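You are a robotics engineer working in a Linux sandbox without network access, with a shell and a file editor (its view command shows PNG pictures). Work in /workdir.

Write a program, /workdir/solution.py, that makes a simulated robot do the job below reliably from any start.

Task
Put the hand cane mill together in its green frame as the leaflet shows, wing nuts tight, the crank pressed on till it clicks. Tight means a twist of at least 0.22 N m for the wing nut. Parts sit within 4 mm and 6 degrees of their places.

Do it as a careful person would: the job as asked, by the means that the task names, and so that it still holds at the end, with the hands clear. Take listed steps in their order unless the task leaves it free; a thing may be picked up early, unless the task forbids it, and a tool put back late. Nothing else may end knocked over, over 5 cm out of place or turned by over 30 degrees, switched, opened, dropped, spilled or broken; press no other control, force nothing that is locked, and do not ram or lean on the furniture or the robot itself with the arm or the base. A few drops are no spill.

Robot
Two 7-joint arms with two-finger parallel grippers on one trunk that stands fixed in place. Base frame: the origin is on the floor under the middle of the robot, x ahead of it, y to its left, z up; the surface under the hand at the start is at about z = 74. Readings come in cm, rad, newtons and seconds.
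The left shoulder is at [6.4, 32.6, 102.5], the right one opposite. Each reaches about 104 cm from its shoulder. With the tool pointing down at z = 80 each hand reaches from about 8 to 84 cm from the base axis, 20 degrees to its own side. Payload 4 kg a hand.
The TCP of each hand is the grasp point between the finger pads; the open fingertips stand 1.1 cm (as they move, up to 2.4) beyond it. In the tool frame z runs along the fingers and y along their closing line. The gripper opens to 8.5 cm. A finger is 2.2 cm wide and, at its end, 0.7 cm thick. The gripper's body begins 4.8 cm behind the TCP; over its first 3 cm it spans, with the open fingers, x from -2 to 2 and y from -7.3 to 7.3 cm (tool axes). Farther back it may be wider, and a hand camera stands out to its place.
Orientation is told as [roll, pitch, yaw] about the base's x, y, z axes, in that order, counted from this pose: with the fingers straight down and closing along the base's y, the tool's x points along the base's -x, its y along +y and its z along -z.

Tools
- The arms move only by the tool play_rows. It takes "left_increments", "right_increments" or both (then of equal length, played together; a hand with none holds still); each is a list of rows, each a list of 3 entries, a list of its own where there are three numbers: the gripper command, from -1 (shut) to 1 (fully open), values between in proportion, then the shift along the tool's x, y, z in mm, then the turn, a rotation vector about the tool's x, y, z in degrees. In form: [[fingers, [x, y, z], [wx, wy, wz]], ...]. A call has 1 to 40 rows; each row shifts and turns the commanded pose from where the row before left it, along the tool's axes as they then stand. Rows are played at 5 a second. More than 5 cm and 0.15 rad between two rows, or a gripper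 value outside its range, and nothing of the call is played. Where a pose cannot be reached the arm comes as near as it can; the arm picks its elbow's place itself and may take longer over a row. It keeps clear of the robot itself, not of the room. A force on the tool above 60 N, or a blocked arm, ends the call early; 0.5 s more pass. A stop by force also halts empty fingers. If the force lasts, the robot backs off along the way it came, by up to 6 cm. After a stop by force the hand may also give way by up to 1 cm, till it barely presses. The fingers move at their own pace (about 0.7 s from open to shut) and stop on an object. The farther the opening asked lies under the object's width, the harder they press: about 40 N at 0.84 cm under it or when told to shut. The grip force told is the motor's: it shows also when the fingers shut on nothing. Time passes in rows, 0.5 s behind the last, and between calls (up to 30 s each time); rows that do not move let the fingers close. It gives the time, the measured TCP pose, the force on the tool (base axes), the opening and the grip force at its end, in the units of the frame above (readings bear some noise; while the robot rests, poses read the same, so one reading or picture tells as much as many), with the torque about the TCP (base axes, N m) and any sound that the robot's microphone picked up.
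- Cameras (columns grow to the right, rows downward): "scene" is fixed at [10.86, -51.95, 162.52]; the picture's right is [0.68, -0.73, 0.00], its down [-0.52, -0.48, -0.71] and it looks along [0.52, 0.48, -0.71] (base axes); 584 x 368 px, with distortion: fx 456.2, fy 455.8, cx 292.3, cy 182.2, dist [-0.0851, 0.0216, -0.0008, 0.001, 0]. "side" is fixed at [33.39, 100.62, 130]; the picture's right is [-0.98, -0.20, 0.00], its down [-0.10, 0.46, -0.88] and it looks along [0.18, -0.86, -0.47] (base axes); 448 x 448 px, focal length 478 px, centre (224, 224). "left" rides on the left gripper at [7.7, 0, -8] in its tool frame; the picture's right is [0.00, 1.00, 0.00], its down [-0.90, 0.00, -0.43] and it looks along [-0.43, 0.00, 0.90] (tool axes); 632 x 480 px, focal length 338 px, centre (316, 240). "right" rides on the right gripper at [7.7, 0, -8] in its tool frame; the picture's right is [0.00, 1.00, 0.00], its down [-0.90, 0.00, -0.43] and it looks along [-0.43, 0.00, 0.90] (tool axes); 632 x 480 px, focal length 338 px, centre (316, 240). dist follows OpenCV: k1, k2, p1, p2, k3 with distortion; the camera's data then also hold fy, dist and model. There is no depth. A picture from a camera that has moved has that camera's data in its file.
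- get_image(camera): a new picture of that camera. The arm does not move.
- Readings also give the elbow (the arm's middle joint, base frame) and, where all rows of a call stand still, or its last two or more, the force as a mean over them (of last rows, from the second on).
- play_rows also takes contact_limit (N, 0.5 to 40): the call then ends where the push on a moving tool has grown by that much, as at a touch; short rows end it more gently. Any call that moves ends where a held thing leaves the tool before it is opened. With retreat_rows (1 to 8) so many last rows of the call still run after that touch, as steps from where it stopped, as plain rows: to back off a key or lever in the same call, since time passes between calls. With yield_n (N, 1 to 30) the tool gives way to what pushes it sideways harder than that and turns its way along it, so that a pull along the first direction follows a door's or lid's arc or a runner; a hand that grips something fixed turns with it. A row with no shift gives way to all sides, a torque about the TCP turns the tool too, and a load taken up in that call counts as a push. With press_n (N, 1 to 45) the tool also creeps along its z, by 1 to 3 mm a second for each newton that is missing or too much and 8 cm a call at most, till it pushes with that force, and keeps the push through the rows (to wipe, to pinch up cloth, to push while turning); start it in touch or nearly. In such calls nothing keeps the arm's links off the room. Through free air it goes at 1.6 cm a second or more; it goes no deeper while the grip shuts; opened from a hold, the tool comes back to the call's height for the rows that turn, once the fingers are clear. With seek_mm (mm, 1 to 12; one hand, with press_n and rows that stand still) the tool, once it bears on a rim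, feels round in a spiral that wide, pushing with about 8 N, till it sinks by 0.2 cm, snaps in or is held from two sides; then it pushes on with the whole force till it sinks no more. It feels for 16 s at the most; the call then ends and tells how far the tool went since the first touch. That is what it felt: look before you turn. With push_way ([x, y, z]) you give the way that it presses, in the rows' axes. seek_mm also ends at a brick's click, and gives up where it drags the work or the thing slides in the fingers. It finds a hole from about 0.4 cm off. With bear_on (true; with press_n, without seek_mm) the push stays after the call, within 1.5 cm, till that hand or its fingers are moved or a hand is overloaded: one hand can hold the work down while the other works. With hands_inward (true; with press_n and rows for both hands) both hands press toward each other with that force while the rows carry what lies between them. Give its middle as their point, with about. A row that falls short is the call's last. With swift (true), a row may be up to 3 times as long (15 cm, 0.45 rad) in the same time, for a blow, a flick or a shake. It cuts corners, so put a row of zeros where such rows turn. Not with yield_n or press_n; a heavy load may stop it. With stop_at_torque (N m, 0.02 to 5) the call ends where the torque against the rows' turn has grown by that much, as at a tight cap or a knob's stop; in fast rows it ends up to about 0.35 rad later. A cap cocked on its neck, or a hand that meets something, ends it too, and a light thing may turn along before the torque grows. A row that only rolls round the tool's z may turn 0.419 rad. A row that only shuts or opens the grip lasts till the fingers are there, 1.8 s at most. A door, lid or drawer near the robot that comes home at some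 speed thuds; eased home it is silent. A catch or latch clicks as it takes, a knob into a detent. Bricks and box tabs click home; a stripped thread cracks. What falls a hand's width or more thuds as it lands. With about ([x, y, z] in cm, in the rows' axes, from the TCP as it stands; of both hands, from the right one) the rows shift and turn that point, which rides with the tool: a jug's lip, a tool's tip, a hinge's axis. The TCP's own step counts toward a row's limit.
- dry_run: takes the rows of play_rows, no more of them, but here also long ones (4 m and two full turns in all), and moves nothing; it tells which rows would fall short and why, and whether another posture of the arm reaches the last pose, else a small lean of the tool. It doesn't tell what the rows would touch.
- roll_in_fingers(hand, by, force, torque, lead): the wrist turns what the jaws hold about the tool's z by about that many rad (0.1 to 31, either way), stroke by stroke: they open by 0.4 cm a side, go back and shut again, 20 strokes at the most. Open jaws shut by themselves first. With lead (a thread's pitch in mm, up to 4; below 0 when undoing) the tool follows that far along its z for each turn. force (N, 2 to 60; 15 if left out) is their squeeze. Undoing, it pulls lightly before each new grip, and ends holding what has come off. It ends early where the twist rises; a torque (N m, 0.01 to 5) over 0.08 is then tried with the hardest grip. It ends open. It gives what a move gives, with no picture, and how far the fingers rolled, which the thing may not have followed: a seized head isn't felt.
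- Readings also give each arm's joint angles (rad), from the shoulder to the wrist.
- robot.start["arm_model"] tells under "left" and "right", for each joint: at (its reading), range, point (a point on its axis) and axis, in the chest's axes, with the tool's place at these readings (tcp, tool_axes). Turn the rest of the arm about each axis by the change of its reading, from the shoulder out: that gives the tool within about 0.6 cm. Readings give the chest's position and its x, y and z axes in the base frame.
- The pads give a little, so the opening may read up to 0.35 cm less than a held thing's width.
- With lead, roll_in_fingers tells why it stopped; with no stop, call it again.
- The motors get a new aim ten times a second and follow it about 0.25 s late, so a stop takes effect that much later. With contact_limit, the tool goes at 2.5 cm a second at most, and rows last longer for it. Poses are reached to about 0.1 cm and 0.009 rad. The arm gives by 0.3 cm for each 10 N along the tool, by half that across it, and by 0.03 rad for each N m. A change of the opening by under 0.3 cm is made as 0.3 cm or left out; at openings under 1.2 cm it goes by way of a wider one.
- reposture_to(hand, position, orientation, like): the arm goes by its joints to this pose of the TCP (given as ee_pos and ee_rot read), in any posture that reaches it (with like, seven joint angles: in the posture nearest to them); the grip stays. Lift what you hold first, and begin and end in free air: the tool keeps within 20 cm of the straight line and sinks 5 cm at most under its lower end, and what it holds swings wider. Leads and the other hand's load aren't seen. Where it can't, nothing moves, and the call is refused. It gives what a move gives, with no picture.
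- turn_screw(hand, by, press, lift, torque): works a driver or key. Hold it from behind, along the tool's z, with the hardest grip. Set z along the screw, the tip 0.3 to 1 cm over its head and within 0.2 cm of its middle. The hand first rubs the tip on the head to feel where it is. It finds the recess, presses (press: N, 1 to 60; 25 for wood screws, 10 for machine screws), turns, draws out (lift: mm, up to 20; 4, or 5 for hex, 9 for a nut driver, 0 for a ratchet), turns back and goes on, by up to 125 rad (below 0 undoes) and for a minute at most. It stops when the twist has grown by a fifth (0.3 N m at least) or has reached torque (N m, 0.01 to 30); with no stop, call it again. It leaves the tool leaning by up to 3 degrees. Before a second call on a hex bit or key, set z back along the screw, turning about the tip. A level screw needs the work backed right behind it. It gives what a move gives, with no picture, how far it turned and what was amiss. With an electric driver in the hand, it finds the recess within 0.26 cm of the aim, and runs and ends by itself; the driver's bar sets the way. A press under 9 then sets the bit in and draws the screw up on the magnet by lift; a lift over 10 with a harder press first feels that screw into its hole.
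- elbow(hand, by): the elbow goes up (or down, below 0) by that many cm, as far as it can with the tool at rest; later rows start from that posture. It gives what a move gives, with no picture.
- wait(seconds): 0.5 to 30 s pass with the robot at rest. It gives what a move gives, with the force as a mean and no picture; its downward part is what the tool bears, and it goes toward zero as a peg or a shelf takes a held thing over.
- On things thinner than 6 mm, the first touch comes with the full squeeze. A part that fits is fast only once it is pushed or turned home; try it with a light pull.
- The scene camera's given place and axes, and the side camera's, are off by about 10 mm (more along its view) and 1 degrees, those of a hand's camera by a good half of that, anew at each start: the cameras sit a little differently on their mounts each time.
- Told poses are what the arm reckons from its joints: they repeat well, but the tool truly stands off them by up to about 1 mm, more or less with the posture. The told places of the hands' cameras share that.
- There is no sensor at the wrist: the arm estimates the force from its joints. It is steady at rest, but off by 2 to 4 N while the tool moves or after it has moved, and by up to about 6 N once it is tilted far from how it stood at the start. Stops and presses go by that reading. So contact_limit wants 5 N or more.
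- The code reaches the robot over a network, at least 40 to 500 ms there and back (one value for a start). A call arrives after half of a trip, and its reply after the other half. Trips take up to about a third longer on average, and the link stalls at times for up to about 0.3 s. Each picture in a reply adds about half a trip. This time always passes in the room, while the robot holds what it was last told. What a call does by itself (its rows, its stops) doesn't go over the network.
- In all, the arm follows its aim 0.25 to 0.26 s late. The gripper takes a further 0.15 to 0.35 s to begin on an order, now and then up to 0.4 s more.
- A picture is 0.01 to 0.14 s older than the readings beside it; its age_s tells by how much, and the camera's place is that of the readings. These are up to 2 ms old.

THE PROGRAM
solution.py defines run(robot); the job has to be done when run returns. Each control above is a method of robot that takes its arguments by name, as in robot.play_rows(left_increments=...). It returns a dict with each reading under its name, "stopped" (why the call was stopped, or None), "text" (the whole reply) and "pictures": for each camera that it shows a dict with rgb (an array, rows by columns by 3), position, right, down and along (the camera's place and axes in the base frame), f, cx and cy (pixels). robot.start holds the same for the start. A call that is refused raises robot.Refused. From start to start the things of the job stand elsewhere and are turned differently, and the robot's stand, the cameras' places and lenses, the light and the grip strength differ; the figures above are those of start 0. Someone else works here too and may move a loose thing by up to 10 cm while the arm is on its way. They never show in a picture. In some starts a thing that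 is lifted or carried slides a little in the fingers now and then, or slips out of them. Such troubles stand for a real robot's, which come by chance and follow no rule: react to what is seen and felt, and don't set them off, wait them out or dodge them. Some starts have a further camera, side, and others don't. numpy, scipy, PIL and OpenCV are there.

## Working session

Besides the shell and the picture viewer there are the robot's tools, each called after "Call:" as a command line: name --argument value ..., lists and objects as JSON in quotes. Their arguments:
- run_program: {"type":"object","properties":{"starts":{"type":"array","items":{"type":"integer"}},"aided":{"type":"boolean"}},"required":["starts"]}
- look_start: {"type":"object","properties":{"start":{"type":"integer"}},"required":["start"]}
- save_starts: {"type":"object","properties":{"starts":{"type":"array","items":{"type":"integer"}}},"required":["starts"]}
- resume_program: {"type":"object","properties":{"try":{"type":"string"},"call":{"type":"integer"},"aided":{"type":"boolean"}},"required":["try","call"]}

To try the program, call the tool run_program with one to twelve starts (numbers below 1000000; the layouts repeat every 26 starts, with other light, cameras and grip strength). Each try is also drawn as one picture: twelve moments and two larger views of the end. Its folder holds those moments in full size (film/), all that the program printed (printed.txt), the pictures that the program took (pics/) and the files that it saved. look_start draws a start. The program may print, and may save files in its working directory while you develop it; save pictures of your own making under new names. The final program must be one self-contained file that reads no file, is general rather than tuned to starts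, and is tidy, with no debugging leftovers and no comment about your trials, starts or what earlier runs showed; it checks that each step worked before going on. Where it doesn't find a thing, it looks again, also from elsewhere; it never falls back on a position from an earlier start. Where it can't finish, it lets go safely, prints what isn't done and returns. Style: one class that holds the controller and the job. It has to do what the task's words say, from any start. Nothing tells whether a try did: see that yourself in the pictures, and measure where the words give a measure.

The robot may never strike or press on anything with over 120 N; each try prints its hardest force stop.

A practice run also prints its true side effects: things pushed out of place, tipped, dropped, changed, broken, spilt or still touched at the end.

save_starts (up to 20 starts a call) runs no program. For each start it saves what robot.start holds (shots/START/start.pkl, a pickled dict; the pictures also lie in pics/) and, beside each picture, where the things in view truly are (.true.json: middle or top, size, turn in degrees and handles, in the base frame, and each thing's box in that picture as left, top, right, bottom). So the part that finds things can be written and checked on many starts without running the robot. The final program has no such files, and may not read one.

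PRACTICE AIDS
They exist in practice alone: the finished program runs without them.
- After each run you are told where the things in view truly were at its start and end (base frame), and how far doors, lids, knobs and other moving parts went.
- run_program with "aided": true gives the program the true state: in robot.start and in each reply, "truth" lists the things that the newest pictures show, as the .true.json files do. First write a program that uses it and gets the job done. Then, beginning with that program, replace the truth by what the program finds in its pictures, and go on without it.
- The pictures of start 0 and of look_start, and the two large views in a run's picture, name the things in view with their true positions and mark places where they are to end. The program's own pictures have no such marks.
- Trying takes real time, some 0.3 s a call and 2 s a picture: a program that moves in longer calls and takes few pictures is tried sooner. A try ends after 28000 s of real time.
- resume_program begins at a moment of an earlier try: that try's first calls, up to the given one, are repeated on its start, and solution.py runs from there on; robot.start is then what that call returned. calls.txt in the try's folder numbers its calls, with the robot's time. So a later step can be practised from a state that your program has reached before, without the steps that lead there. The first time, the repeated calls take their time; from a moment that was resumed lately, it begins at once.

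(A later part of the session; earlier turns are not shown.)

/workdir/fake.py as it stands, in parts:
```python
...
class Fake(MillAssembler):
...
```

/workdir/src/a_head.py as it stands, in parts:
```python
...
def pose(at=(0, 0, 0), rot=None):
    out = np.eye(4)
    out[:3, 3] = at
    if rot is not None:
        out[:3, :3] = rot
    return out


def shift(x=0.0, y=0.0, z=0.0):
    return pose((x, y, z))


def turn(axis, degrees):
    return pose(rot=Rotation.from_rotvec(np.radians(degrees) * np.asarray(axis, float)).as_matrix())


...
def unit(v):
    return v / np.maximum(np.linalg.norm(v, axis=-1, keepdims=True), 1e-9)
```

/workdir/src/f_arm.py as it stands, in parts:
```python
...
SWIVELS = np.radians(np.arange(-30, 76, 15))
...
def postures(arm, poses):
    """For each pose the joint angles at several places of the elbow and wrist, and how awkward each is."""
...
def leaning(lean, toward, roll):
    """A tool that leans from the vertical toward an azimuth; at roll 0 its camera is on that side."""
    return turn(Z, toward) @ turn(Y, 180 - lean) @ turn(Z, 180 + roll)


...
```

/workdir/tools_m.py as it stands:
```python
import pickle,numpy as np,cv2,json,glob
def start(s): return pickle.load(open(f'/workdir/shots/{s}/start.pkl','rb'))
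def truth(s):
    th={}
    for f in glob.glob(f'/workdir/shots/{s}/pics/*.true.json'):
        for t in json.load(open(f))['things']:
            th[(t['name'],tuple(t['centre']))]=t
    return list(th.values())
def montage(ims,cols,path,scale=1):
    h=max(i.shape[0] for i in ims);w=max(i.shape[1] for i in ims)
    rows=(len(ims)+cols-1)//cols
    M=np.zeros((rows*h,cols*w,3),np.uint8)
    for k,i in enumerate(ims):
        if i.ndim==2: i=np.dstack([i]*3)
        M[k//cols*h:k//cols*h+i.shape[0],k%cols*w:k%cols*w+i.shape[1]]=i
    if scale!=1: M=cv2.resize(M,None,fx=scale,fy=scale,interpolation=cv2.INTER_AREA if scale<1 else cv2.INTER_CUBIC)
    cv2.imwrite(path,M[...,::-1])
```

View /workdir/runs/031_start2/film.png

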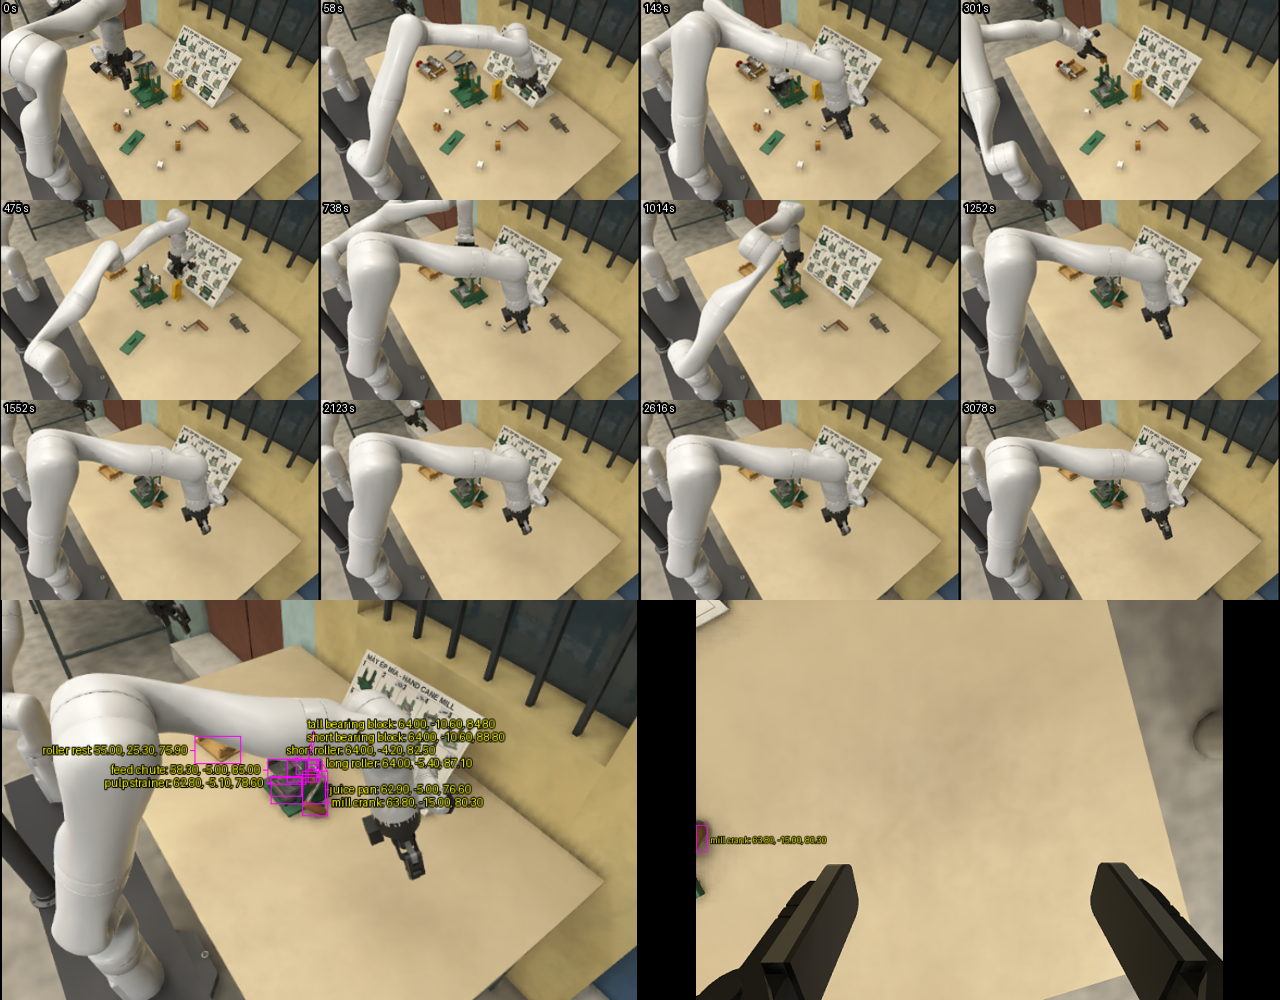

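```bash
cd /workdir; for R in runs/031_start8 runs/031_start11 runs/026_start3; do grep -A22 "PLAN crank.*held" $R/log.txt | grep -v "drift\|grip\|route" | cut -c1-330; echo; done; grep "^639 " runs/031_start2/calls.txt | cut -c1-600; sed -n '/def crank_model/,/^def /p' src/c_shapes.py; sed -n '/def roller_model/,/^def /p' src/c_shapes.py
```

```text
623 t1256 PLAN crank right held w2.4 cost4.4 legs1 lean15@115 cam-65 -> lean15@90 cam-90 [63.9  -7.92 87.16] cpu0.1
626 t1260  off seat [-0.01 -5.07  0.22] [-0.08 -0.06  0.11]
627 t1263   rows 7 {'contact_limit': 8} [63.97, -10.44, 88.43] F [0.8, 1.0, -0.3] T 0.0 w 2.37 
628 t1263  off seat [ 0.01 -1.93 -0.08] [ 0.11  0.05 -0.34]
630 t1264  off seat [-0.03 -1.89 -0.08] [0.18 0.21 0.13]
632 t1266  off seat [-0.03 -1.88 -0.01] [ 0.18 -0.12  0.13]
633 t1270   rows 8 {'contact_limit': 8} [64.04, -8.55, 88.55] F [0.7, -1.9, -1.5] T 0.06 w 2.37 
634 t1270  off seat [0.04 0.02 0.01] [-0.12  0.19 -0.29]
635 t1273   rows 10 {'press_n': 30, 'push_way': [-0.9675056654053011, 0.007415910035282948, 0.2527405620136872]} [64.13, -8.16, 88.56] F [-7.7, -27.9, 3.7] T 0.29 w 2.39 
636 t1276   rows 10 {'press_n': 36, 'push_way': [-0.9767953312719221, 0.012030963920951758, 0.21383670571842656]} [64.1, -7.98, 88.55] F [-1.7, -2.5, -0.2] T -0.06 w 2.37 stopped in row 10 (right hand): the arm was blocked (hand on something outside); the commanded pose is now the
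636 t1276   extra {'heard': 'snap', 'stops so far': 1}
637 t1279   rows 10 {'press_n': 2, 'push_way': [-0.9900193267684699, -0.0007492196191967759, 0.14092966790164407]} [64.09, -7.98, 88.55] F [-2.8, -2.7, 0.5] T -0.08 w 2.37 

608 t1044 PLAN crank right held w2.4 cost4.4 legs1 lean15@83 cam-97 -> lean15@89 cam-90 [64.1  -2.85 87.08] cpu0.1
611 t1047  off seat [ 0.06 -4.94  0.1 ] [ 0.08 -0.4   0.12]
612 t1049   rows 7 {'contact_limit': 8} [63.91, -5.54, 88.42] F [0.2, 0.4, 0.9] T 0.03 w 2.37 
613 t1049  off seat [-0.09 -1.95 -0.14] [-0.08  0.03  0.1 ]
615 t1050  off seat [-0.03 -1.87  0.03] [-0.08  0.    0.1 ]
616 t1053   rows 8 {'contact_limit': 8} [64.05, -3.58, 88.57] F [-0.1, -1.9, 2.1] T 0.07 w 2.37 
617 t1053  off seat [ 0.06  0.16 -0.15] [ 0.14  1.1  -1.61]
618 t1056   rows 10 {'press_n': 30, 'push_way': [-0.9666327121201189, 0.009105941223779574, 0.25600445639428293]} [64.11, -3.24, 88.57] F [-10.3, -30.3, 5.2] T 0.47 w 2.4 
618 t1056   extra {'heard': 'snap'}
619 t1058   rows 10 {'press_n': 2, 'push_way': [-0.9721828394972956, 0.011968370932032787, 0.23391726033837099]} [64.07, -3.29, 88.55] F [-0.8, -2.8, 1.1] T 0.07 w 2.4 
622 t1065   wait None
623 t1065 SITS crank True q0.75 L740 [0.06 0.13 0.11] [ 0.59 90.58  0.12]
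623 t1065 STATE step 14

586 t1222 PLAN crank right held w2.4 cost4.4 legs1 lean15@89 cam-92 -> lean15@91 cam-90 [64.05 -7.88 87.1 ] cpu0.2
589 t1226  off seat [-0.04 -5.1   0.16] [ 0.23 -0.02 -0.08]
590 t1229   rows 7 {'contact_limit': 8} [64.14, -10.46, 88.56] F [1.5, -0.2, -3.3] T 0.03 w 2.36 
591 t1229  off seat [ 0.01 -1.87 -0.01] [ 0.34 -0.08 -0.04]
592 t1232   rows 8 {'contact_limit': 8} [64.15, -8.61, 88.59] F [0.2, -3.3, -3.3] T -0.05 w 2.36 
593 t1232  off seat [0.03 0.04 0.03] [-0.3   0.06 -0.11]
594 t1236   rows 10 {'press_n': 30, 'push_way': [-0.968006829701628, -0.0003556713016646858, 0.25092359623783606]} [64.19, -8.18, 88.56] F [-9.9, -29.9, 0.9] T 0.31 w 2.4 
594 t1236   extra {'heard': 'snap'}
595 t1239   rows 10 {'press_n': 2, 'push_way': [-0.9763435711252253, 0.007740887785766754, 0.21608634796934864]} [64.14, -8.33, 88.56] F [0.1, -1.8, -3.0] T -0.11 w 2.4 
598 t1247   wait None
599 t1247 SITS crank True q0.70 L818 [0.06 0.08 0.07] [ 0.66 91.43  0.07]
599 t1247 STATE step 14
604 t1254 [{'name': 'juice pan', 'centre': [62.8, 0.0, 76.6], 'size': [8.4, 13.0, 3.2], 'yaw': -90.0, 'tilt': 0, 'foot_top_z': [75.0, 78.2]}, {'name': 'pulp strainer', 'centre': [62.9, 0.0, 78.6], 'size': [8.8, 12.1, 2.8], 'yaw': 90.0, 'tilt': 0, 'foot_top_z': [77.2, 80.0]}, {'name': 'short roller', 'centre': [64.0, 0.9, 82.5], 

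639 1113.0 s play_rows
def crank_model():
    return make_model([rod(1, (0, 0), (-2.4, 1.2), (0, 1.2)), box((0, 8.5), (-2.34, -1.75), (-0.66, 0.66)),
                       rod(1, (8.5, 0), (-8.6, 0.89), (-8.2, 1.17), (-2.0, 1.17), (-1.6, 0.89))],
                      [circle(1, 0, (0, 0), 0.76)])


def rest_model():
def roller_model(long):
    collar = [rod(1, (0, 0), (-7.9, 0.87), (-7.3, 0.87))] if long else []
    return make_model([rod(1, (0, 0), (-4.41, 2.03), (-4.15, 2.17), (4.15, 2.17), (4.41, 2.03)),
                       rod(1, (0, 0), (7.21, 2.52), (8.21, 2.52)),
                       rod(1, (0, 0), (-9.5 if long else -6.79, 0.59), (8.42, 0.59), sides=16)] + collar)


def block_model(height, grooves):
```

```bash
cd /workdir; R=runs/031_start2; ls $R | head -5; ls $R/pics | tail -3; python -c "
from lab import *
import glob
montage([cv2.imread('$R/o%04d.jpg'%n) for n in (632,634,636,645)],'tmp/m.jpg') if False else None
ims=[cv2.resize(cv2.imread('$R/o%04d.jpg'%n),None,fx=.7,fy=.7) for n in (634,636,645,653)]
cv2.imwrite('tmp/m.jpg',np.vstack([np.hstack(ims[:2]),np.hstack(ims[2:])]))
"
```

```text
calls.txt
film
film.png
log.txt
o0048.jpg
994_left.png
997_left.json
997_left.png
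```

View /workdir/tmp/m.jpg

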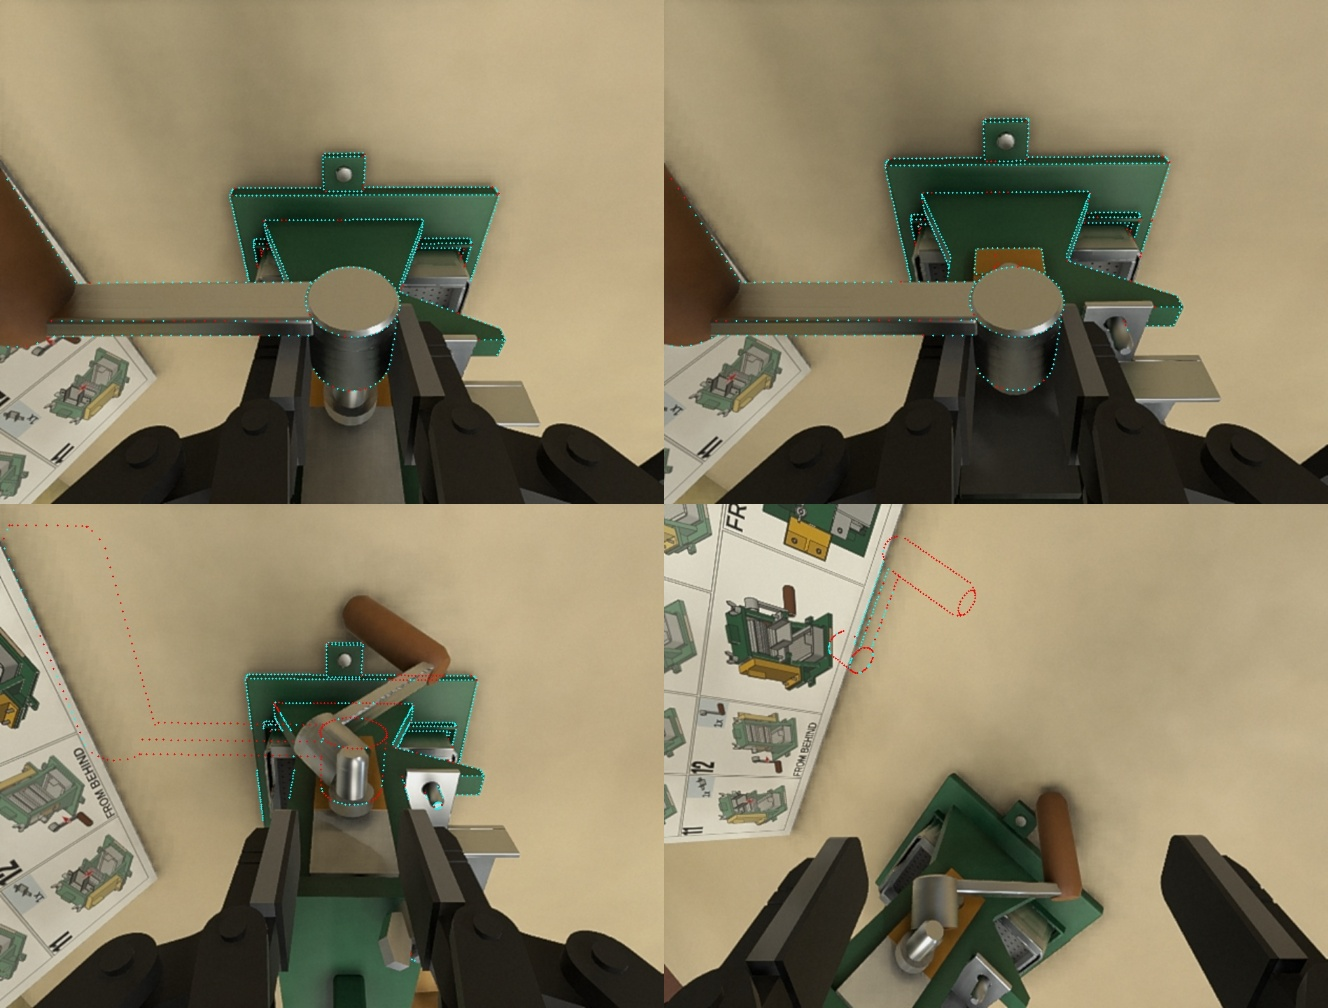

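```bash
cd /workdir; cat > tmp/tq.py <<'E'
from lab import *
from fake import *
m=Fake(2);arm=m.arms[1]
def levers(T,sw):
    a,c=postures(arm,[T]);q=a[0,sw]
    w=T[:3,3]-arm.hand*T[:3,2];reach=w-arm.shoulder;span=np.linalg.norm(reach);way=reach/span
    along=(arm.upper**2-arm.fore**2+span**2)/(2*span);up=unit(Z-way*way[2]);o=np.cos(SWIVELS[sw])*up+arm.side*np.sin(SWIVELS[sw])*np.cross(way,up)
    el=along*way+np.sqrt(max(arm.upper**2-along**2,0))*o;fore=unit(reach-el);j6=unit(np.cross(fore,T[:3,2]))
    M=np.cross((arm.hand+1.5)*T[:3,2],Y)
    return abs(M@fore),abs(M@j6),q[4],q[5],c[0,sw]
for yc in (-10,0,10):
  for ang in (0,15,30,45,60):
    T=pose((64,yc-8.4,87.1))@turn(Y,-ang)@leaning(15,90,180)@shift(z=-1.5)
    print(yc,ang,[ '%.0f/%.0f q6=%.2f'%(l[0],l[1],l[3]) for l in (levers(T,s) for s in (1,2,3,4,5))])
E
python -c "exec(open('tmp/tq.py').read())"; grep -h "PLAN crank.*held" -A1 runs/0[23]*/log.txt | grep route | cut -c1-200;  grep -h "press_n.*push_way" runs/02[0-5]*/log.txt | sed 's/push_way[^}]*//' | cut -c1-200 | head -20
```

```text
-10 0 ['28/6 q6=1.18', '28/1 q6=1.11', '27/5 q6=1.09', '26/11 q6=1.11', '25/16 q6=1.18']
-10 15 ['20/13 q6=0.78', '19/5 q6=0.67', '18/5 q6=0.64', '18/15 q6=0.69', '17/21 q6=0.82']
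-10 30 ['7/27 q6=0.46', '6/21 q6=0.24', '5/13 q6=0.17', '5/28 q6=0.35', '5/30 q6=0.57']
-10 45 ['9/25 q6=0.53', '11/14 q6=0.40', '11/7 q6=0.37', '10/22 q6=0.48', '8/28 q6=0.66']
-10 60 ['24/14 q6=1.00', '25/5 q6=0.95', '25/5 q6=0.95', '23/14 q6=0.98', '20/22 q6=1.05']
0 0 ['29/0 q6=1.18', '28/5 q6=1.11', '26/10 q6=1.09', '25/15 q6=1.12', '23/19 q6=1.18']
0 15 ['21/6 q6=0.75', '19/3 q6=0.66', '17/13 q6=0.65', '16/21 q6=0.72', '14/25 q6=0.85']
0 30 ['8/20 q6=0.35', '6/2 q6=0.19', '4/27 q6=0.25', '3/31 q6=0.45', '2/31 q6=0.67']
0 45 ['7/25 q6=0.37', '10/5 q6=0.32', '11/14 q6=0.42', '12/23 q6=0.60', '11/27 q6=0.80']
0 60 ['21/13 q6=0.83', '24/3 q6=0.86', '25/7 q6=0.94', '24/15 q6=1.04', '21/21 q6=1.16']
10 0 ['29/6 q6=1.22', '27/10 q6=1.17', '25/15 q6=1.15', '23/18 q6=1.18', '21/22 q6=1.24']
10 15 ['22/3 q6=0.77', '19/10 q6=0.71', '17/18 q6=0.71', '14/24 q6=0.79', '12/27 q6=0.91']
10 30 ['10/4 q6=0.33', '7/18 q6=0.26', '4/29 q6=0.37', '2/31 q6=0.56', '1/31 q6=0.77']
10 45 ['4/20 q6=0.18', '8/10 q6=0.28', '11/21 q6=0.47', '12/25 q6=0.68', '11/28 q6=0.89']
10 60 ['18/9 q6=0.65', '21/2 q6=0.75', '23/10 q6=0.89', '23/17 q6=1.04', '21/22 q6=1.20']
550 t982  route right True [63.96 -3.6  88.69] err [0.11 0.25] cpu0.0 3s [ 0.19  0.91 -0.38  1.03  0.07  1.13 -2.01]
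588 t1226  route right True [ 64.04 -13.61  88.6 ] err [0.16 0.29] cpu0.0 4s [ 0.21  0.81  0.04  1.19 -0.33  1.12 -1.61]
610 t1047  route right True [64.08 -8.59 88.55] err [0.12 0.23] cpu0.0 2s [ 0.2   0.84 -0.15  1.14 -0.15  1.09 -1.8 ]
631 t1099  route right True [ 64.04 -18.59  88.66] err [0.1  0.27] cpu0.0 3s [ 0.08  0.79 -0.06  1.23 -0.24  1.1  -1.59]
625 t1260  route right True [ 63.9  -13.67  88.58] err [0.12 0.22] cpu0.0 4s [ 0.43  0.84  0.48  1.2  -0.66  1.22 -1.41]
556 t989   rows 8 {'press_n': 10, '} [64.07, 1.67, 88.65] F [0.2, -9.8, -1.4] T 0.32 w 2.42 
558 t992   rows 8 {'press_n': 20, '} [64.11, 1.7, 88.64] F [-3.2, -20.2, 1.5] T 0.36 w 2.42 
560 t994   rows 8 {'press_n': 32, '} [64.11, 1.86, 88.64] F [-8.1, -31.3, 2.6] T 0.65 w 2.42 
```

```bash
cd /workdir; R=runs/031_start2; awk '$1>=124 && $1<=140' $R/log.txt | cut -c1-260; echo; awk '$1>=278 && $1<=294' $R/log.txt | cut -c1-260
```

```text
124 t249   rows 7 {'contact_limit': 7} [37.05, -17.88, 80.25] F [2.0, -0.8, -0.1] T 0.15 w 3.24 
125 t250   rows 3 {'contact_limit': 7} [36.91, -17.8, 79.63] F [1.5, -0.8, 0.9] T 0.12 w 3.24 
128 t254   rows 5 {'contact_limit': 25} [36.92, -17.87, 81.7] F [1.5, -1.3, -1.9] T 0.07 w 2.08 
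129 t254  grip tall block q0.69 L1103 d [ 0.05 -0.02  0.04] [-0.06 -0.04 -0.  ] w 2.08
129 t254 STATE step 3
129 t254 PLAN tall block right held w2.1 cost3.8 legs1 lean30@118 cam118 -> lean30@-0 cam0 [64.05  0.61 82.43] cpu0.2
131 t256   rows 29 {} [36.95, -17.83, 94.56] F [1.2, 0.0, 1.3] T 0.11 w 0.0 stopped in row 5 (right hand): the held thing left the tool; the commanded pose is now the measured one
131 t256 TROUBLE the hand was stopped on its way ['File "solution.py", line 1340, in insert', 'File "solution.py", line 897, in travel', 'solution.py", line 1574, in follow_route', '"solution.py", line 883, in follow_route']
132 t258   wait None
133 t261   rows 11 {'contact_limit': 20} [36.92, -17.83, 99.56] F [0.7, -0.4, -1.8] T -0.02 w 0.0 
133 t261 STATE step 3
133 t261 FIND tall block
135 t265  route right True [ 33.55 -18.49  98.57] err [0.08 0.37] cpu0.0 4s [-0.11 -0.21 -0.47  2.33 -0.27  0.59  0.31]
137 t267  find tall block 1 q0.66 [ 39.8  -21.41  75.53] [-1. -0. -0.] []
139 t272  route right True [ 32.89 -26.67  96.52] err [0.05 0.59] cpu0.0 5s [-0.39 -0.25 -0.3   2.45 -0.54  0.62 -0.27]
140 t272  find tall block 2 q0.74 [ 39.79 -21.43  75.51] [-1.  0.  0.] []
140 t272 PLAN tall block right  w2.1 cost5.6 legs1 lean45@-58 cam122 -> lean45@-0 cam0 [64.05  0.61 82.43] cpu0.7

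278 t478  place gear guard True q0.90 L1557 [ 75.09 -16.24  79.49] d [ 0.   -0.03 -0.01] [-0.1  -0.01  0.26]
279 t481   rows 8 {'contact_limit': 7} [74.91, -15.13, 82.73] F [0.7, -0.9, 2.2] T 0.1 w 7.36 
280 t483   rows 4 {'contact_limit': 7} [74.84, -15.28, 82.21] F [1.3, 0.5, 0.6] T 0.05 w 7.36 
283 t488   rows 4 {'contact_limit': 25} [74.85, -15.28, 84.17] F [2.4, -1.5, -0.8] T -0.03 w 6.2 
284 t488  grip gear guard q0.80 L1836 d [-0.04 -0.05  0.04] [-0.12 -0.16 -0.15] w 6.2
284 t488 STATE step 8
284 t488 PLAN gear guard right held w6.2 cost6.1 legs1 lean0@-154 cam-77 -> lean0@-86 cam90 [64.04  4.01 79.03] cpu0.4
284 t488  route right False [64.09  7.06 91.23] err [ 25.8 166.9] cpu0.1 0s 0
286 t492  route right True [ 52.   -42.   110.03] err [0.22 0.13] cpu0.0 5s [-2.69 -0.76 -1.54  1.19 -0.8   1.86 -0.48]
286 t492 TROUBLE it found no way there; nothing moved ['File "solution.py", line 1562, in call', 'File "solution.py", line 794, in call', 't/tools/robot_link.py", line 67, in call', 'ools/robot_link.py", line 53, in _answer']
287 t494   wait None
288 t494  grip gear guard q0.80 L1835 d [ 0. -0.  0.] [-0.01  0.01 -0.  ] w 6.2
288 t494 STATE step 8
288 t494 PLAN gear guard right held w6.2 cost7.1 legs2 lean0@-157 cam-77 -> lean0@0 cam60 [ 58.98 -51.03  74.03] cpu0.5
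290 t501  route right True [ 58.55 -51.89  84.23] err [0.09 0.23] cpu0.0 7s [-3.06 -0.96 -2.18  1.35 -0.79  1.24  1.97]
291 t501  grip gear guard q0.80 L1835 d [ 0. -0.  0.] [-0.01  0.01 -0.  ] w 6.2
292 t503   rows 4 {'contact_limit': 7} [58.56, -51.84, 82.65] F [1.2, -1.6, 0.6] T 0.22 w 6.2 
293 t504   rows 4 {'contact_limit': 5} [58.57, -51.88, 82.22] F [1.2, -0.1, 1.4] T 0.13 w 6.2 
```

```bash
cd /workdir; R=runs/031_start23; awk '$1>=488 && $1<=552' $R/log.txt | cut -c1-240
```

```text
488 t820  route right True [ 56. -52. 102.] err [0.3  0.45] cpu0.0 6s [-0.4   0.39 -0.05  1.5   0.01  1.    0.01]
490 t823  route left True [52.1  20.3  92.55] err [0.11 0.25] cpu0.0 3s [ 0.13  0.3  -0.17  2.05  0.16  0.36 -0.15]
492 t824  find wing nut 1 q0.58 [55.36 19.47 74.64] [-0.19  0.96 -0.19] []
494 t829  route left True [48.15 16.72 91.22] err [0.11 0.35] cpu0.0 4s [ 0.12  0.3  -0.36  2.14  0.59  0.33  0.53]
495 t829  find wing nut 2 q0.62 [55.37 19.45 74.6 ] [-0.19  0.96 -0.19] []
495 t829 PLAN none wing nut
495 t829 NUDGE ('left', array([-15.45,  -4.14,   0.  ]), array([[ 0.68,  0.18, -0.71],
495 t829  route left False [57.56 20.55 82.7 ] err [13.28 98.1 ] cpu0.2 0s 0
497 t835  route left True [ 52.  42. 110.] err [0.07 0.3 ] cpu0.0 6s [-0.99  0.17 -0.73  1.64 -0.13  1.    1.82]
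498 t843   reposture_to None
498 t843  route left False [57.56 20.55 82.7 ] err [35.15  0.3 ] cpu0.2 0s [ 0.98 -0.21  0.94  2.09  0.77  0.5  -0.8 ]
498 t843 TROUBLE there is no clear way for the hand ['ile "solution.py", line 1640, in advance', 'ile "solution.py", line 1458, in advance', 'File "solution.py", line 1287, in nudge', 'File "solution.py", line 903, in travel']
499 t845   wait None
499 t845 STATE step 10
499 t845 PLAN none wing nut
499 t845 FIND wing nut
501 t849  route left True [52.12 20.34 92.55] err [0.16 0.17] cpu0.0 4s [ 0.8   0.34  0.68  2.07 -0.61  0.43  0.59]
502 t849  find wing nut 1 q0.60 [55.35 19.45 74.64] [-0.19  0.96 -0.19] []
504 t853  route left True [48.18 16.76 91.22] err [0.03 0.21] cpu0.0 4s [ 0.74  0.28  0.42  2.16 -0.27  0.29  1.36]
505 t853  find wing nut 2 q0.64 [55.36 19.44 74.64] [-0.19  0.96 -0.19] []
505 t853 PLAN none wing nut
505 t853 NUDGE ('left', array([-15.45,  -4.14,   0.  ]), array([[ 0.68,  0.18, -0.71],
505 t853  route left False [57.42 21.02 82.7 ] err [13.3  97.96] cpu0.2 0s 0
507 t859  route left True [ 52.  42. 110.] err [0.17 0.39] cpu0.0 6s [ 0.15  0.11  0.57  1.67 -0.38  1.06  2.04]
508 t868   reposture_to None
508 t868  route left False [57.42 21.02 82.7 ] err [34.82  0.14] cpu0.2 0s [ 0.98 -0.21  0.95  2.09  0.75  0.5  -0.78]
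508 t868 TROUBLE there is no clear way for the hand ['ile "solution.py", line 1640, in advance', 'ile "solution.py", line 1458, in advance', 'File "solution.py", line 1287, in nudge', 'File "solution.py", line 903, in travel']
509 t870   wait None
509 t870 STATE step 10
509 t870 PLAN none wing nut
509 t870 FIND wing nut
511 t874  route left True [52.12 20.33 92.55] err [0.07 0.2 ] cpu0.0 4s [ 0.79  0.34  0.67  2.07 -0.6   0.42  0.58]
512 t874  find wing nut 1 q0.57 [55.34 19.46 74.64] [-0.19  0.96 -0.19] []
514 t878  route left True [48.17 16.75 91.22] err [0.05 0.25] cpu0.0 4s [ 0.74  0.28  0.41  2.15 -0.23  0.3   1.33]
515 t878  find wing nut 2 q0.62 [55.35 19.45 74.64] [-0.19  0.96 -0.19] []
515 t878 PLAN none wing nut
515 t878 NUDGE ('right', array([-11.59,   3.11,   0.  ]), array([[ 0.55, -0.15, -0.82],
517 t885  route left True [ 56.  52. 102.] err [0.2  0.49] cpu0.0 8s [ 0.24  0.48  0.94  1.54 -0.5   1.09  0.43]
518 t890   reposture_to None
521 t901  route right True [57.93 19.79 82.82] err [0.22 0.19] cpu0.1 11s [ 0.87  1.19 -0.46  0.81  1.1   1.24  1.44]
523 t905   rows 12 {'contact_limit': 7} [57.96, 19.75, 76.8] F [-3.2, -1.2, -2.0] T 0.26 w 0.0 
524 t911   rows 26 {'contact_limit': 12} [45.89, 22.94, 76.91] F [-2.4, -0.6, -1.8] T 0.14 w 0.0 
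525 t912 STATE step 10
525 t912 FIND wing nut
527 t920  route right True [ 56. -52. 102.] err [0.13 0.18] cpu0.0 8s [-0.43  0.39 -0.1   1.5   0.05  0.99 -0.02]
529 t923  route left True [40.07 23.5  92.55] err [0.13 0.13] cpu0.0 3s [-0.44  0.09 -0.74  2.37  0.25  0.28 -0.24]
530 t923  find wing nut 1 q0.59 [53.75 19.2  74.64] [-0.19  0.96 -0.19] []
532 t928  route left True [36.11 19.93 91.22] err [0.07 0.46] cpu0.0 4s [-0.38  0.09 -0.92  2.46  0.74  0.27  0.29]
533 t928  find wing nut 2 q0.61 [53.74 19.19 74.63] [-0.19  0.96 -0.19] []
533 t928 PLAN none wing nut
533 t928 FIND wing nut
535 t932  route left True [50.51 20.13 92.55] err [0.05 0.37] cpu0.0 5s [-0.16  0.33 -0.55  2.08  0.52  0.39 -0.5 ]
536 t932  find wing nut 1 q0.58 [53.73 19.21 74.63] [-0.19  0.96 -0.19] []
538 t936  route left True [46.52 16.6  91.22] err [0.11 0.26] cpu0.0 4s [-0.18  0.35 -0.77  2.17  0.93  0.43  0.2 ]
539 t936  find wing nut 2 q0.66 [53.74 19.18 74.63] [-0.19  0.96 -0.19] []
539 t936 PLAN none wing nut
539 t936 NUDGE ('left', array([-8.49, -8.49,  0.  ]), array([[ 0.5 ,  0.5 , -0.71],
539 t936  route left False [54.87 21.02 82.7 ] err [ 12.64 125.61] cpu0.2 0s 0
541 t941  route left True [ 52.  42. 110.] err [0.13 0.14] cpu0.0 5s [-1.37  0.48 -1.52  1.62  0.43  1.06  1.33]
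542 t951   reposture_to None
542 t951  route left False [54.87 21.02 82.7 ] err [34.57  0.18] cpu0.2 0s [-0.95  0.35 -1.48  1.9   1.21  1.23 -1.72]
542 t951 TROUBLE there is no clear way for the hand ['ile "solution.py", line 1640, in advance', 'ile "solution.py", line 1458, in advance', 'File "solution.py", line 1287, in nudge', 'File "solution.py", line 903, in travel']
543 t953   wait None
543 t953 STATE step 10
543 t953 PLAN none wing nut
543 t953 FIND wing nut
545 t956  route left True [50.51 20.12 92.55] err [0.14 0.38] cpu0.0 4s [-0.64  0.82 -1.51  2.06  1.33  1.   -1.19]
546 t956  find wing nut 1 q0.58 [53.75 19.21 74.64] [-0.19  0.96 -0.19] []
548 t961  route left True [46.52 16.59 91.22] err [0.09 0.39] cpu0.0 4s [-0.52  0.88 -1.58  2.17  1.44  1.11 -0.22]
549 t961  find wing nut 2 q0.65 [53.73 19.19 74.62] [-0.19  0.96 -0.19] []
549 t961 PLAN none wing nut
549 t961 NUDGE ('left', array([-8.49, -8.49,  0.  ]), array([[ 0.5 ,  0.5 , -0.71],
549 t961  route left False [55.07 21.24 82.71] err [ 12.93 126.02] cpu0.2 0s 0
551 t966  route left True [ 52.  42. 110.] err [0.16 0.18] cpu0.0 5s [-1.19  0.98 -2.06  1.64  1.08  1.53  0.81]
552 t974   reposture_to None
552 t974  route left False [55.07 21.24 82.71] err [34.42  0.26] cpu0.2 0s [-0.95  0.34 -1.46  1.9   1.2   1.23 -1.72]
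552 t974 TROUBLE there is no clear way for the hand ['ile "solution.py", line 1640, in advance', 'ile "solution.py", line 1458, in advance', 'File "solution.py", line 1287, in nudge', 'File "solution.py", line 903, in travel']
```

```bash
cd /workdir; R=runs/031_start23; awk '$1>=140 && $1<=232' $R/log.txt | grep -v "drift\|STATE" | cut -c1-200
```

```text
142 t266   rows 7 {'contact_limit': 25} [51.0, 6.4, 81.69] F [-1.2, 0.0, -2.2] T -0.45 w 2.08 
143 t266  grip tall block q0.61 L950 d [0.08 0.02 0.06] [-0.01  0.   -0.01] w 2.08
143 t266 PLAN tall block left held w2.1 cost3.8 legs1 lean30@61 cam60 -> lean30@-0 cam0 [63.98 15.57 82.4 ] cpu0.3
145 t271  route left True [62.97 15.63 98.58] err [0.08 0.28] cpu0.1 5s [ 0.37  0.43 -0.03  1.65  0.38  0.6  -0.66]
146 t271  grip tall block q0.71 L892 d [-0.11  0.    0.06] [  0.05 -11.29  -0.19] w 2.08
146 t271  off seat [-0.98  0.08 10.45] [-0.09 11.19 -0.  ]
147 t274   rows 5 {'contact_limit': 8} [62.58, 15.53, 96.41] F [-6.5, 1.2, 0.7] T -0.11 w 2.08 
148 t274  grip tall block q0.55 L890 d [0. 0. 0.] [-0.  0. -0.] w 2.08
148 t274  off seat [-0.28 -0.02  8.43] [ 0.43  0.39 -0.02]
150 t275  grip tall block q0.74 L1029 d [ 0.1   0.01 -0.03] [-0.04 17.28 -0.05] w 2.08
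150 t275  off seat [ 1.13 -0.02  8.64] [ -0.24 -17.16  -0.05]
152 t277  grip tall block q0.65 L1098 d [ 0.14 -0.01 -0.12] [-0.23  6.45  0.05] w 2.08
152 t277  off seat [1.61 0.06 8.58] [ -0.32 -13.97   0.16]
153 t279   rows 31 {'contact_limit': 8} [63.21, 15.67, 96.06] F [1.7, 0.4, -1.3] T -0.01 w 2.08 stopped in row 8 (left hand): the force on the tool changed by as much as was asked; the commanded pose 
154 t279  grip tall block q0.54 L1098 d [ 0.  0. -0.] [ 0.  0. -0.] w 2.08
154 t279  off seat [0.04 0.03 7.91] [-0.23  0.11 -0.03]
156 t281  grip tall block q0.54 L1098 d [-0.  0. -0.] [ 0.   -0.01 -0.  ] w 2.08
156 t281  off seat [-0.01  0.05  8.27] [-0.23  0.17 -0.04]
158 t283  grip tall block q0.52 L1098 d [-0.  0. -0.] [-0.   -0.01  0.  ] w 2.08
158 t283  off seat [-0.01  0.05  8.26] [-0.22  0.18 -0.03]
160 t285  grip tall block q0.53 L1099 d [-0.  0. -0.] [-0. -0. -0.] w 2.08
160 t285  off seat [ 0.08 -0.    8.32] [ 0.1  -0.26 -0.01]
161 t287   rows 29 {'contact_limit': 8} [63.12, 15.6, 96.0] F [0.1, 0.3, -0.6] T 0.1 w 2.08 stopped in row 6 (left hand): the force on the tool changed by as much as was asked; the commanded pose now 
162 t287  grip tall block q0.50 L1098 d [0. 0. 0.] [-0.   -0.01 -0.  ] w 2.08
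162 t287  off seat [-0.05 -0.05  7.87] [-0.18  0.24 -0.02]
164 t289  grip tall block q0.52 L1098 d [0. 0. 0.] [-0. -0.  0.] w 2.08
164 t289  off seat [-0.07 -0.05  8.27] [-0.23  0.16 -0.01]
166 t291  grip tall block q0.56 L1098 d [ 0.  0. -0.] [-0.   -0.01  0.  ] w 2.08
166 t291  off seat [0.03 0.03 8.32] [-0.22  0.16 -0.02]
167 t293   rows 29 {'contact_limit': 8} [63.18, 15.61, 96.04] F [0.8, -0.3, -0.6] T 0.06 w 2.08 stopped in row 6 (left hand): the force on the tool changed by as much as was asked; the commanded pose 
168 t293  grip tall block q0.53 L1098 d [0. 0. 0.] [-0.    0.01  0.  ] w 2.08
168 t293  off seat [ 0.05 -0.02  7.89] [ 0.05 -0.2  -0.04]
170 t295  grip tall block q0.49 L1098 d [0. 0. 0.] [-0.  0. -0.] w 2.08
170 t295  off seat [ 0.03 -0.01  8.25] [ 0.06 -0.22 -0.02]
171 t297   rows 29 {'contact_limit': 8} [63.22, 15.6, 96.01] F [0.6, 0.8, 0.1] T -0.01 w 2.08 stopped in row 6 (left hand): the force on the tool changed by as much as was asked; the commanded pose no
172 t297  grip tall block q0.51 L1114 d [ 0.  0. -0.] [-0. -0.  0.] w 2.08
172 t297  off seat [ 0.09 -0.02  7.88] [ 0.05 -0.19 -0.03]
173 t299 TROUBLE the tall block doesn't go in ['File "solution.py", line 1516, in fit', 'ile "solution.py", line 1640, in advance', 'ile "solution.py", line 1469, in advance', 'File "solution.py", lin
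174 t301   wait None
175 t303   rows 10 {'contact_limit': 20} [62.82, 15.61, 98.64] F [0.4, -1.0, -4.6] T -0.08 w 2.08 
176 t303  grip tall block q0.63 L1115 d [-0. -0. -0.] [-0.   -0.01  0.  ] w 2.08
176 t303 PLAN tall block left held w2.1 cost6.8 legs1 lean47@-1 cam-0 -> lean24@-0 cam-0 [63.98 15.57 82.4 ] cpu0.3
178 t306  route left True [63.13 15.63 98.6 ] err [0.09 0.38] cpu0.0 2s [ 0.26  0.54 -0.15  1.38  0.24  0.95 -0.49]
179 t306  grip tall block q0.52 L1114 d [0.01 0.   0.  ] [-0. -0.  0.] w 2.08
179 t306  off seat [-0.04 -0.04 10.42] [0.01 0.01 0.17]
180 t308   rows 5 {'contact_limit': 8} [63.21, 15.67, 96.4] F [-0.6, 1.0, -1.8] T 0.22 w 2.08 
181 t308  grip tall block q0.52 L1122 d [0. 0. 0.] [ 0. -0.  0.] w 2.08
181 t308  off seat [0.07 0.05 8.26] [ 0.02 -0.06  0.23]
183 t310  grip tall block q0.52 L1126 d [0. 0. 0.] [-0.  0.  0.] w 2.08
183 t310  off seat [ 0.02 -0.02  8.32] [ 0.04 -0.11 -0.3 ]
184 t313   rows 29 {'contact_limit': 8} [63.19, 15.64, 95.98] F [1.1, 0.4, -1.5] T 0.08 w 2.08 stopped in row 6 (left hand): the force on the tool changed by as much as was asked; the commanded pose n
185 t313  grip tall block q0.50 L1126 d [ 0. -0.  0.] [0. 0. 0.] w 2.08
185 t313  off seat [0.07 0.02 7.85] [ 0.01 -0.08  0.25]
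187 t315  grip tall block q0.52 L1126 d [0. 0. 0.] [-0. -0.  0.] w 2.08
187 t315  off seat [0.06 0.02 8.31] [ 0.01 -0.06  0.22]
188 t318   rows 29 {'contact_limit': 8} [63.16, 15.64, 95.96] F [-0.5, -0.1, -0.1] T 0.04 w 2.08 stopped in row 6 (left hand): the force on the tool changed by as much as was asked; the commanded pose
189 t318  grip tall block q0.51 L1126 d [ 0. -0.  0.] [-0.  0. -0.] w 2.08
189 t318  off seat [0.04 0.   7.84] [ 0.04 -0.03  0.2 ]
191 t319  grip tall block q0.51 L1126 d [-0.  0. -0.] [-0. -0. -0.] w 2.08
191 t319  off seat [ 0.02 -0.01  8.31] [-0.01 -0.09  0.23]
192 t322   rows 29 {'contact_limit': 8} [63.12, 15.66, 95.97] F [1.3, 0.7, 0.7] T 0.1 w 2.08 stopped in row 6 (left hand): the force on the tool changed by as much as was asked; the commanded pose now
193 t322  grip tall block q0.53 L1130 d [0. 0. 0.] [-0.  0. -0.] w 2.08
193 t322  off seat [0.02 0.01 7.83] [-0.   -0.01 -0.29]
195 t324  grip tall block q0.50 L1130 d [0. 0. 0.] [-0.   -0.01  0.  ] w 2.08
195 t324  off seat [-0.04  0.03  8.3 ] [ 0.   -0.03 -0.26]
196 t326   rows 29 {'contact_limit': 8} [63.23, 15.64, 95.96] F [0.7, 0.4, -1.6] T 0.13 w 2.08 stopped in row 6 (left hand): the force on the tool changed by as much as was asked; the commanded pose n
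197 t326  grip tall block q0.47 L1138 d [-0.  0. -0.] [-0.   -0.01  0.  ] w 2.08
197 t326  off seat [ 0.11 -0.01  7.81] [ 0.04  0.01 -0.27]
198 t328 TROUBLE the tall block doesn't go in ['File "solution.py", line 1516, in fit', 'ile "solution.py", line 1640, in advance', 'ile "solution.py", line 1469, in advance', 'File "solution.py", lin
199 t330   wait None
200 t332   rows 6 {'contact_limit': 20} [63.06, 15.66, 98.69] F [-1.6, 0.2, -2.0] T 0.02 w 2.08 
201 t332  grip tall block q0.52 L1142 d [ 0. -0.  0.] [-0.  0. -0.] w 2.08
201 t332 PLAN tall block left held w2.1 cost8.1 legs2 lean24@0 cam-0 -> lean24@150 cam150 [41. 12. 74.] cpu0.7
204 t344  route left True [41.76 11.53 81.71] err [0.06 0.34] cpu0.1 12s [ 0.01  0.99 -0.96  1.58  0.69  1.3   2.52]
205 t344  grip tall block q0.63 L1138 d [-0. -0. -0.] [-0. -0.  0.] w 2.08
206 t345   rows 4 {'contact_limit': 7} [41.74, 11.59, 80.19] F [1.4, -1.7, -1.8] T 0.11 w 2.08 
207 t347   rows 4 {'contact_limit': 5} [41.79, 11.49, 80.1] F [1.2, -1.0, 0.5] T 0.09 w 2.08 stopped in row 4 (left hand): the force on the tool changed by as much as was asked; the commanded pose now
209 t349 PLAN tall block right  w2.1 cost4.1 legs1 lean30@150 cam150 -> lean30@-0 cam0 [63.98 15.57 82.4 ] cpu0.6
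212 t360  route left True [ 56.  52. 102.] err [0.05 0.24] cpu0.0 11s [-0.39  0.38 -0.04  1.51  0.02  0.99  0.01]
214 t368  route right True [45.69  9.29 87.46] err [0.08 0.22] cpu0.0 8s [ 0.19  1.23 -1.19  1.    0.55  1.45  1.58]
215 t368  place tall block True q0.64 L641 [42.73 10.84 76.34] d [-2.08  0.14  0.  ] [ 0.   -0.01  0.07]
215 t368 PLAN tall block right  w2.1 cost4.1 legs1 lean30@150 cam150 -> lean30@-0 cam0 [63.98 15.57 82.4 ] cpu0.8
217 t371  route right True [47.42  8.13 87.46] err [0.05 0.73] cpu0.0 3s [ 0.18  1.24 -1.19  0.94  0.55  1.5   1.64]
218 t371  place tall block True q0.63 L695 [42.76 10.86 76.34] d [-0.02 -0.03 -0.  ] [0.02 0.   0.69]
219 t374   rows 10 {'contact_limit': 7} [45.29, 9.5, 83.13] F [-0.5, -1.7, -4.0] T -0.21 w 3.37 
220 t374  place tall block True q0.60 L836 [42.74 10.83 76.34] d [0.   0.04 0.  ] [-0.01 -0.01 -0.53]
221 t376   rows 7 {'contact_limit': 7} [43.76, 10.38, 80.22] F [-0.6, -2.0, -1.7] T -0.2 w 3.37 
222 t378   rows 3 {'contact_limit': 7} [43.53, 10.33, 79.74] F [-1.5, -1.8, -2.8] T -0.2 w 3.37 
225 t382   rows 5 {'contact_limit': 25} [43.57, 10.35, 81.79] F [-0.3, -1.6, -3.8] T -0.47 w 2.08 
226 t382  grip tall block q0.64 L924 d [ 0.06 -0.    0.05] [-0.04  0.07 -0.03] w 2.08
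226 t382 PLAN tall block right held w2.1 cost3.7 legs1 lean30@150 cam150 -> lean30@-0 cam0 [63.98 15.57 82.4 ] cpu0.2
228 t390  route right True [62.99 15.61 98.58] err [0.11 0.32] cpu0.1 8s [ 0.74  0.93 -0.38  0.77  0.76  1.22 -1.1 ]
229 t390  grip tall block q0.58 L924 d [-0. -0. -0.] [-0.  0. -0.] w 2.08
229 t390  off seat [-0.1   0.14 10.43] [-0.11  0.25  0.08]
230 t392   rows 5 {'contact_limit': 8} [62.99, 15.62, 96.32] F [-0.5, -1.0, -3.6] T 0.06 w 2.08 
231 t392  grip tall block q0.52 L925 d [-0. -0. -0.] [ 0. -0. -0.] w 2.08
231 t392  off seat [-0.02  0.04  8.27] [ 0.19 -0.08  0.1 ]
232 t400   rows 29 {'contact_limit': 8} [63.04, 15.61, 88.25] F [-1.4, -1.3, -0.6] T 0.11 w 2.08 
```

```bash
cd /workdir; R=runs/031_start23; python -c "
from lab import *
ims=[cv2.imread('$R/o%04d.jpg'%n)[230:680,250:700] for n in (143,146,148,150,152,154,176,205,215)]
cv2.imwrite('tmp/m.jpg',np.vstack([np.hstack(ims[i:i+3]) for i in (0,3,6)]))
"
```

```text
(no output)
```

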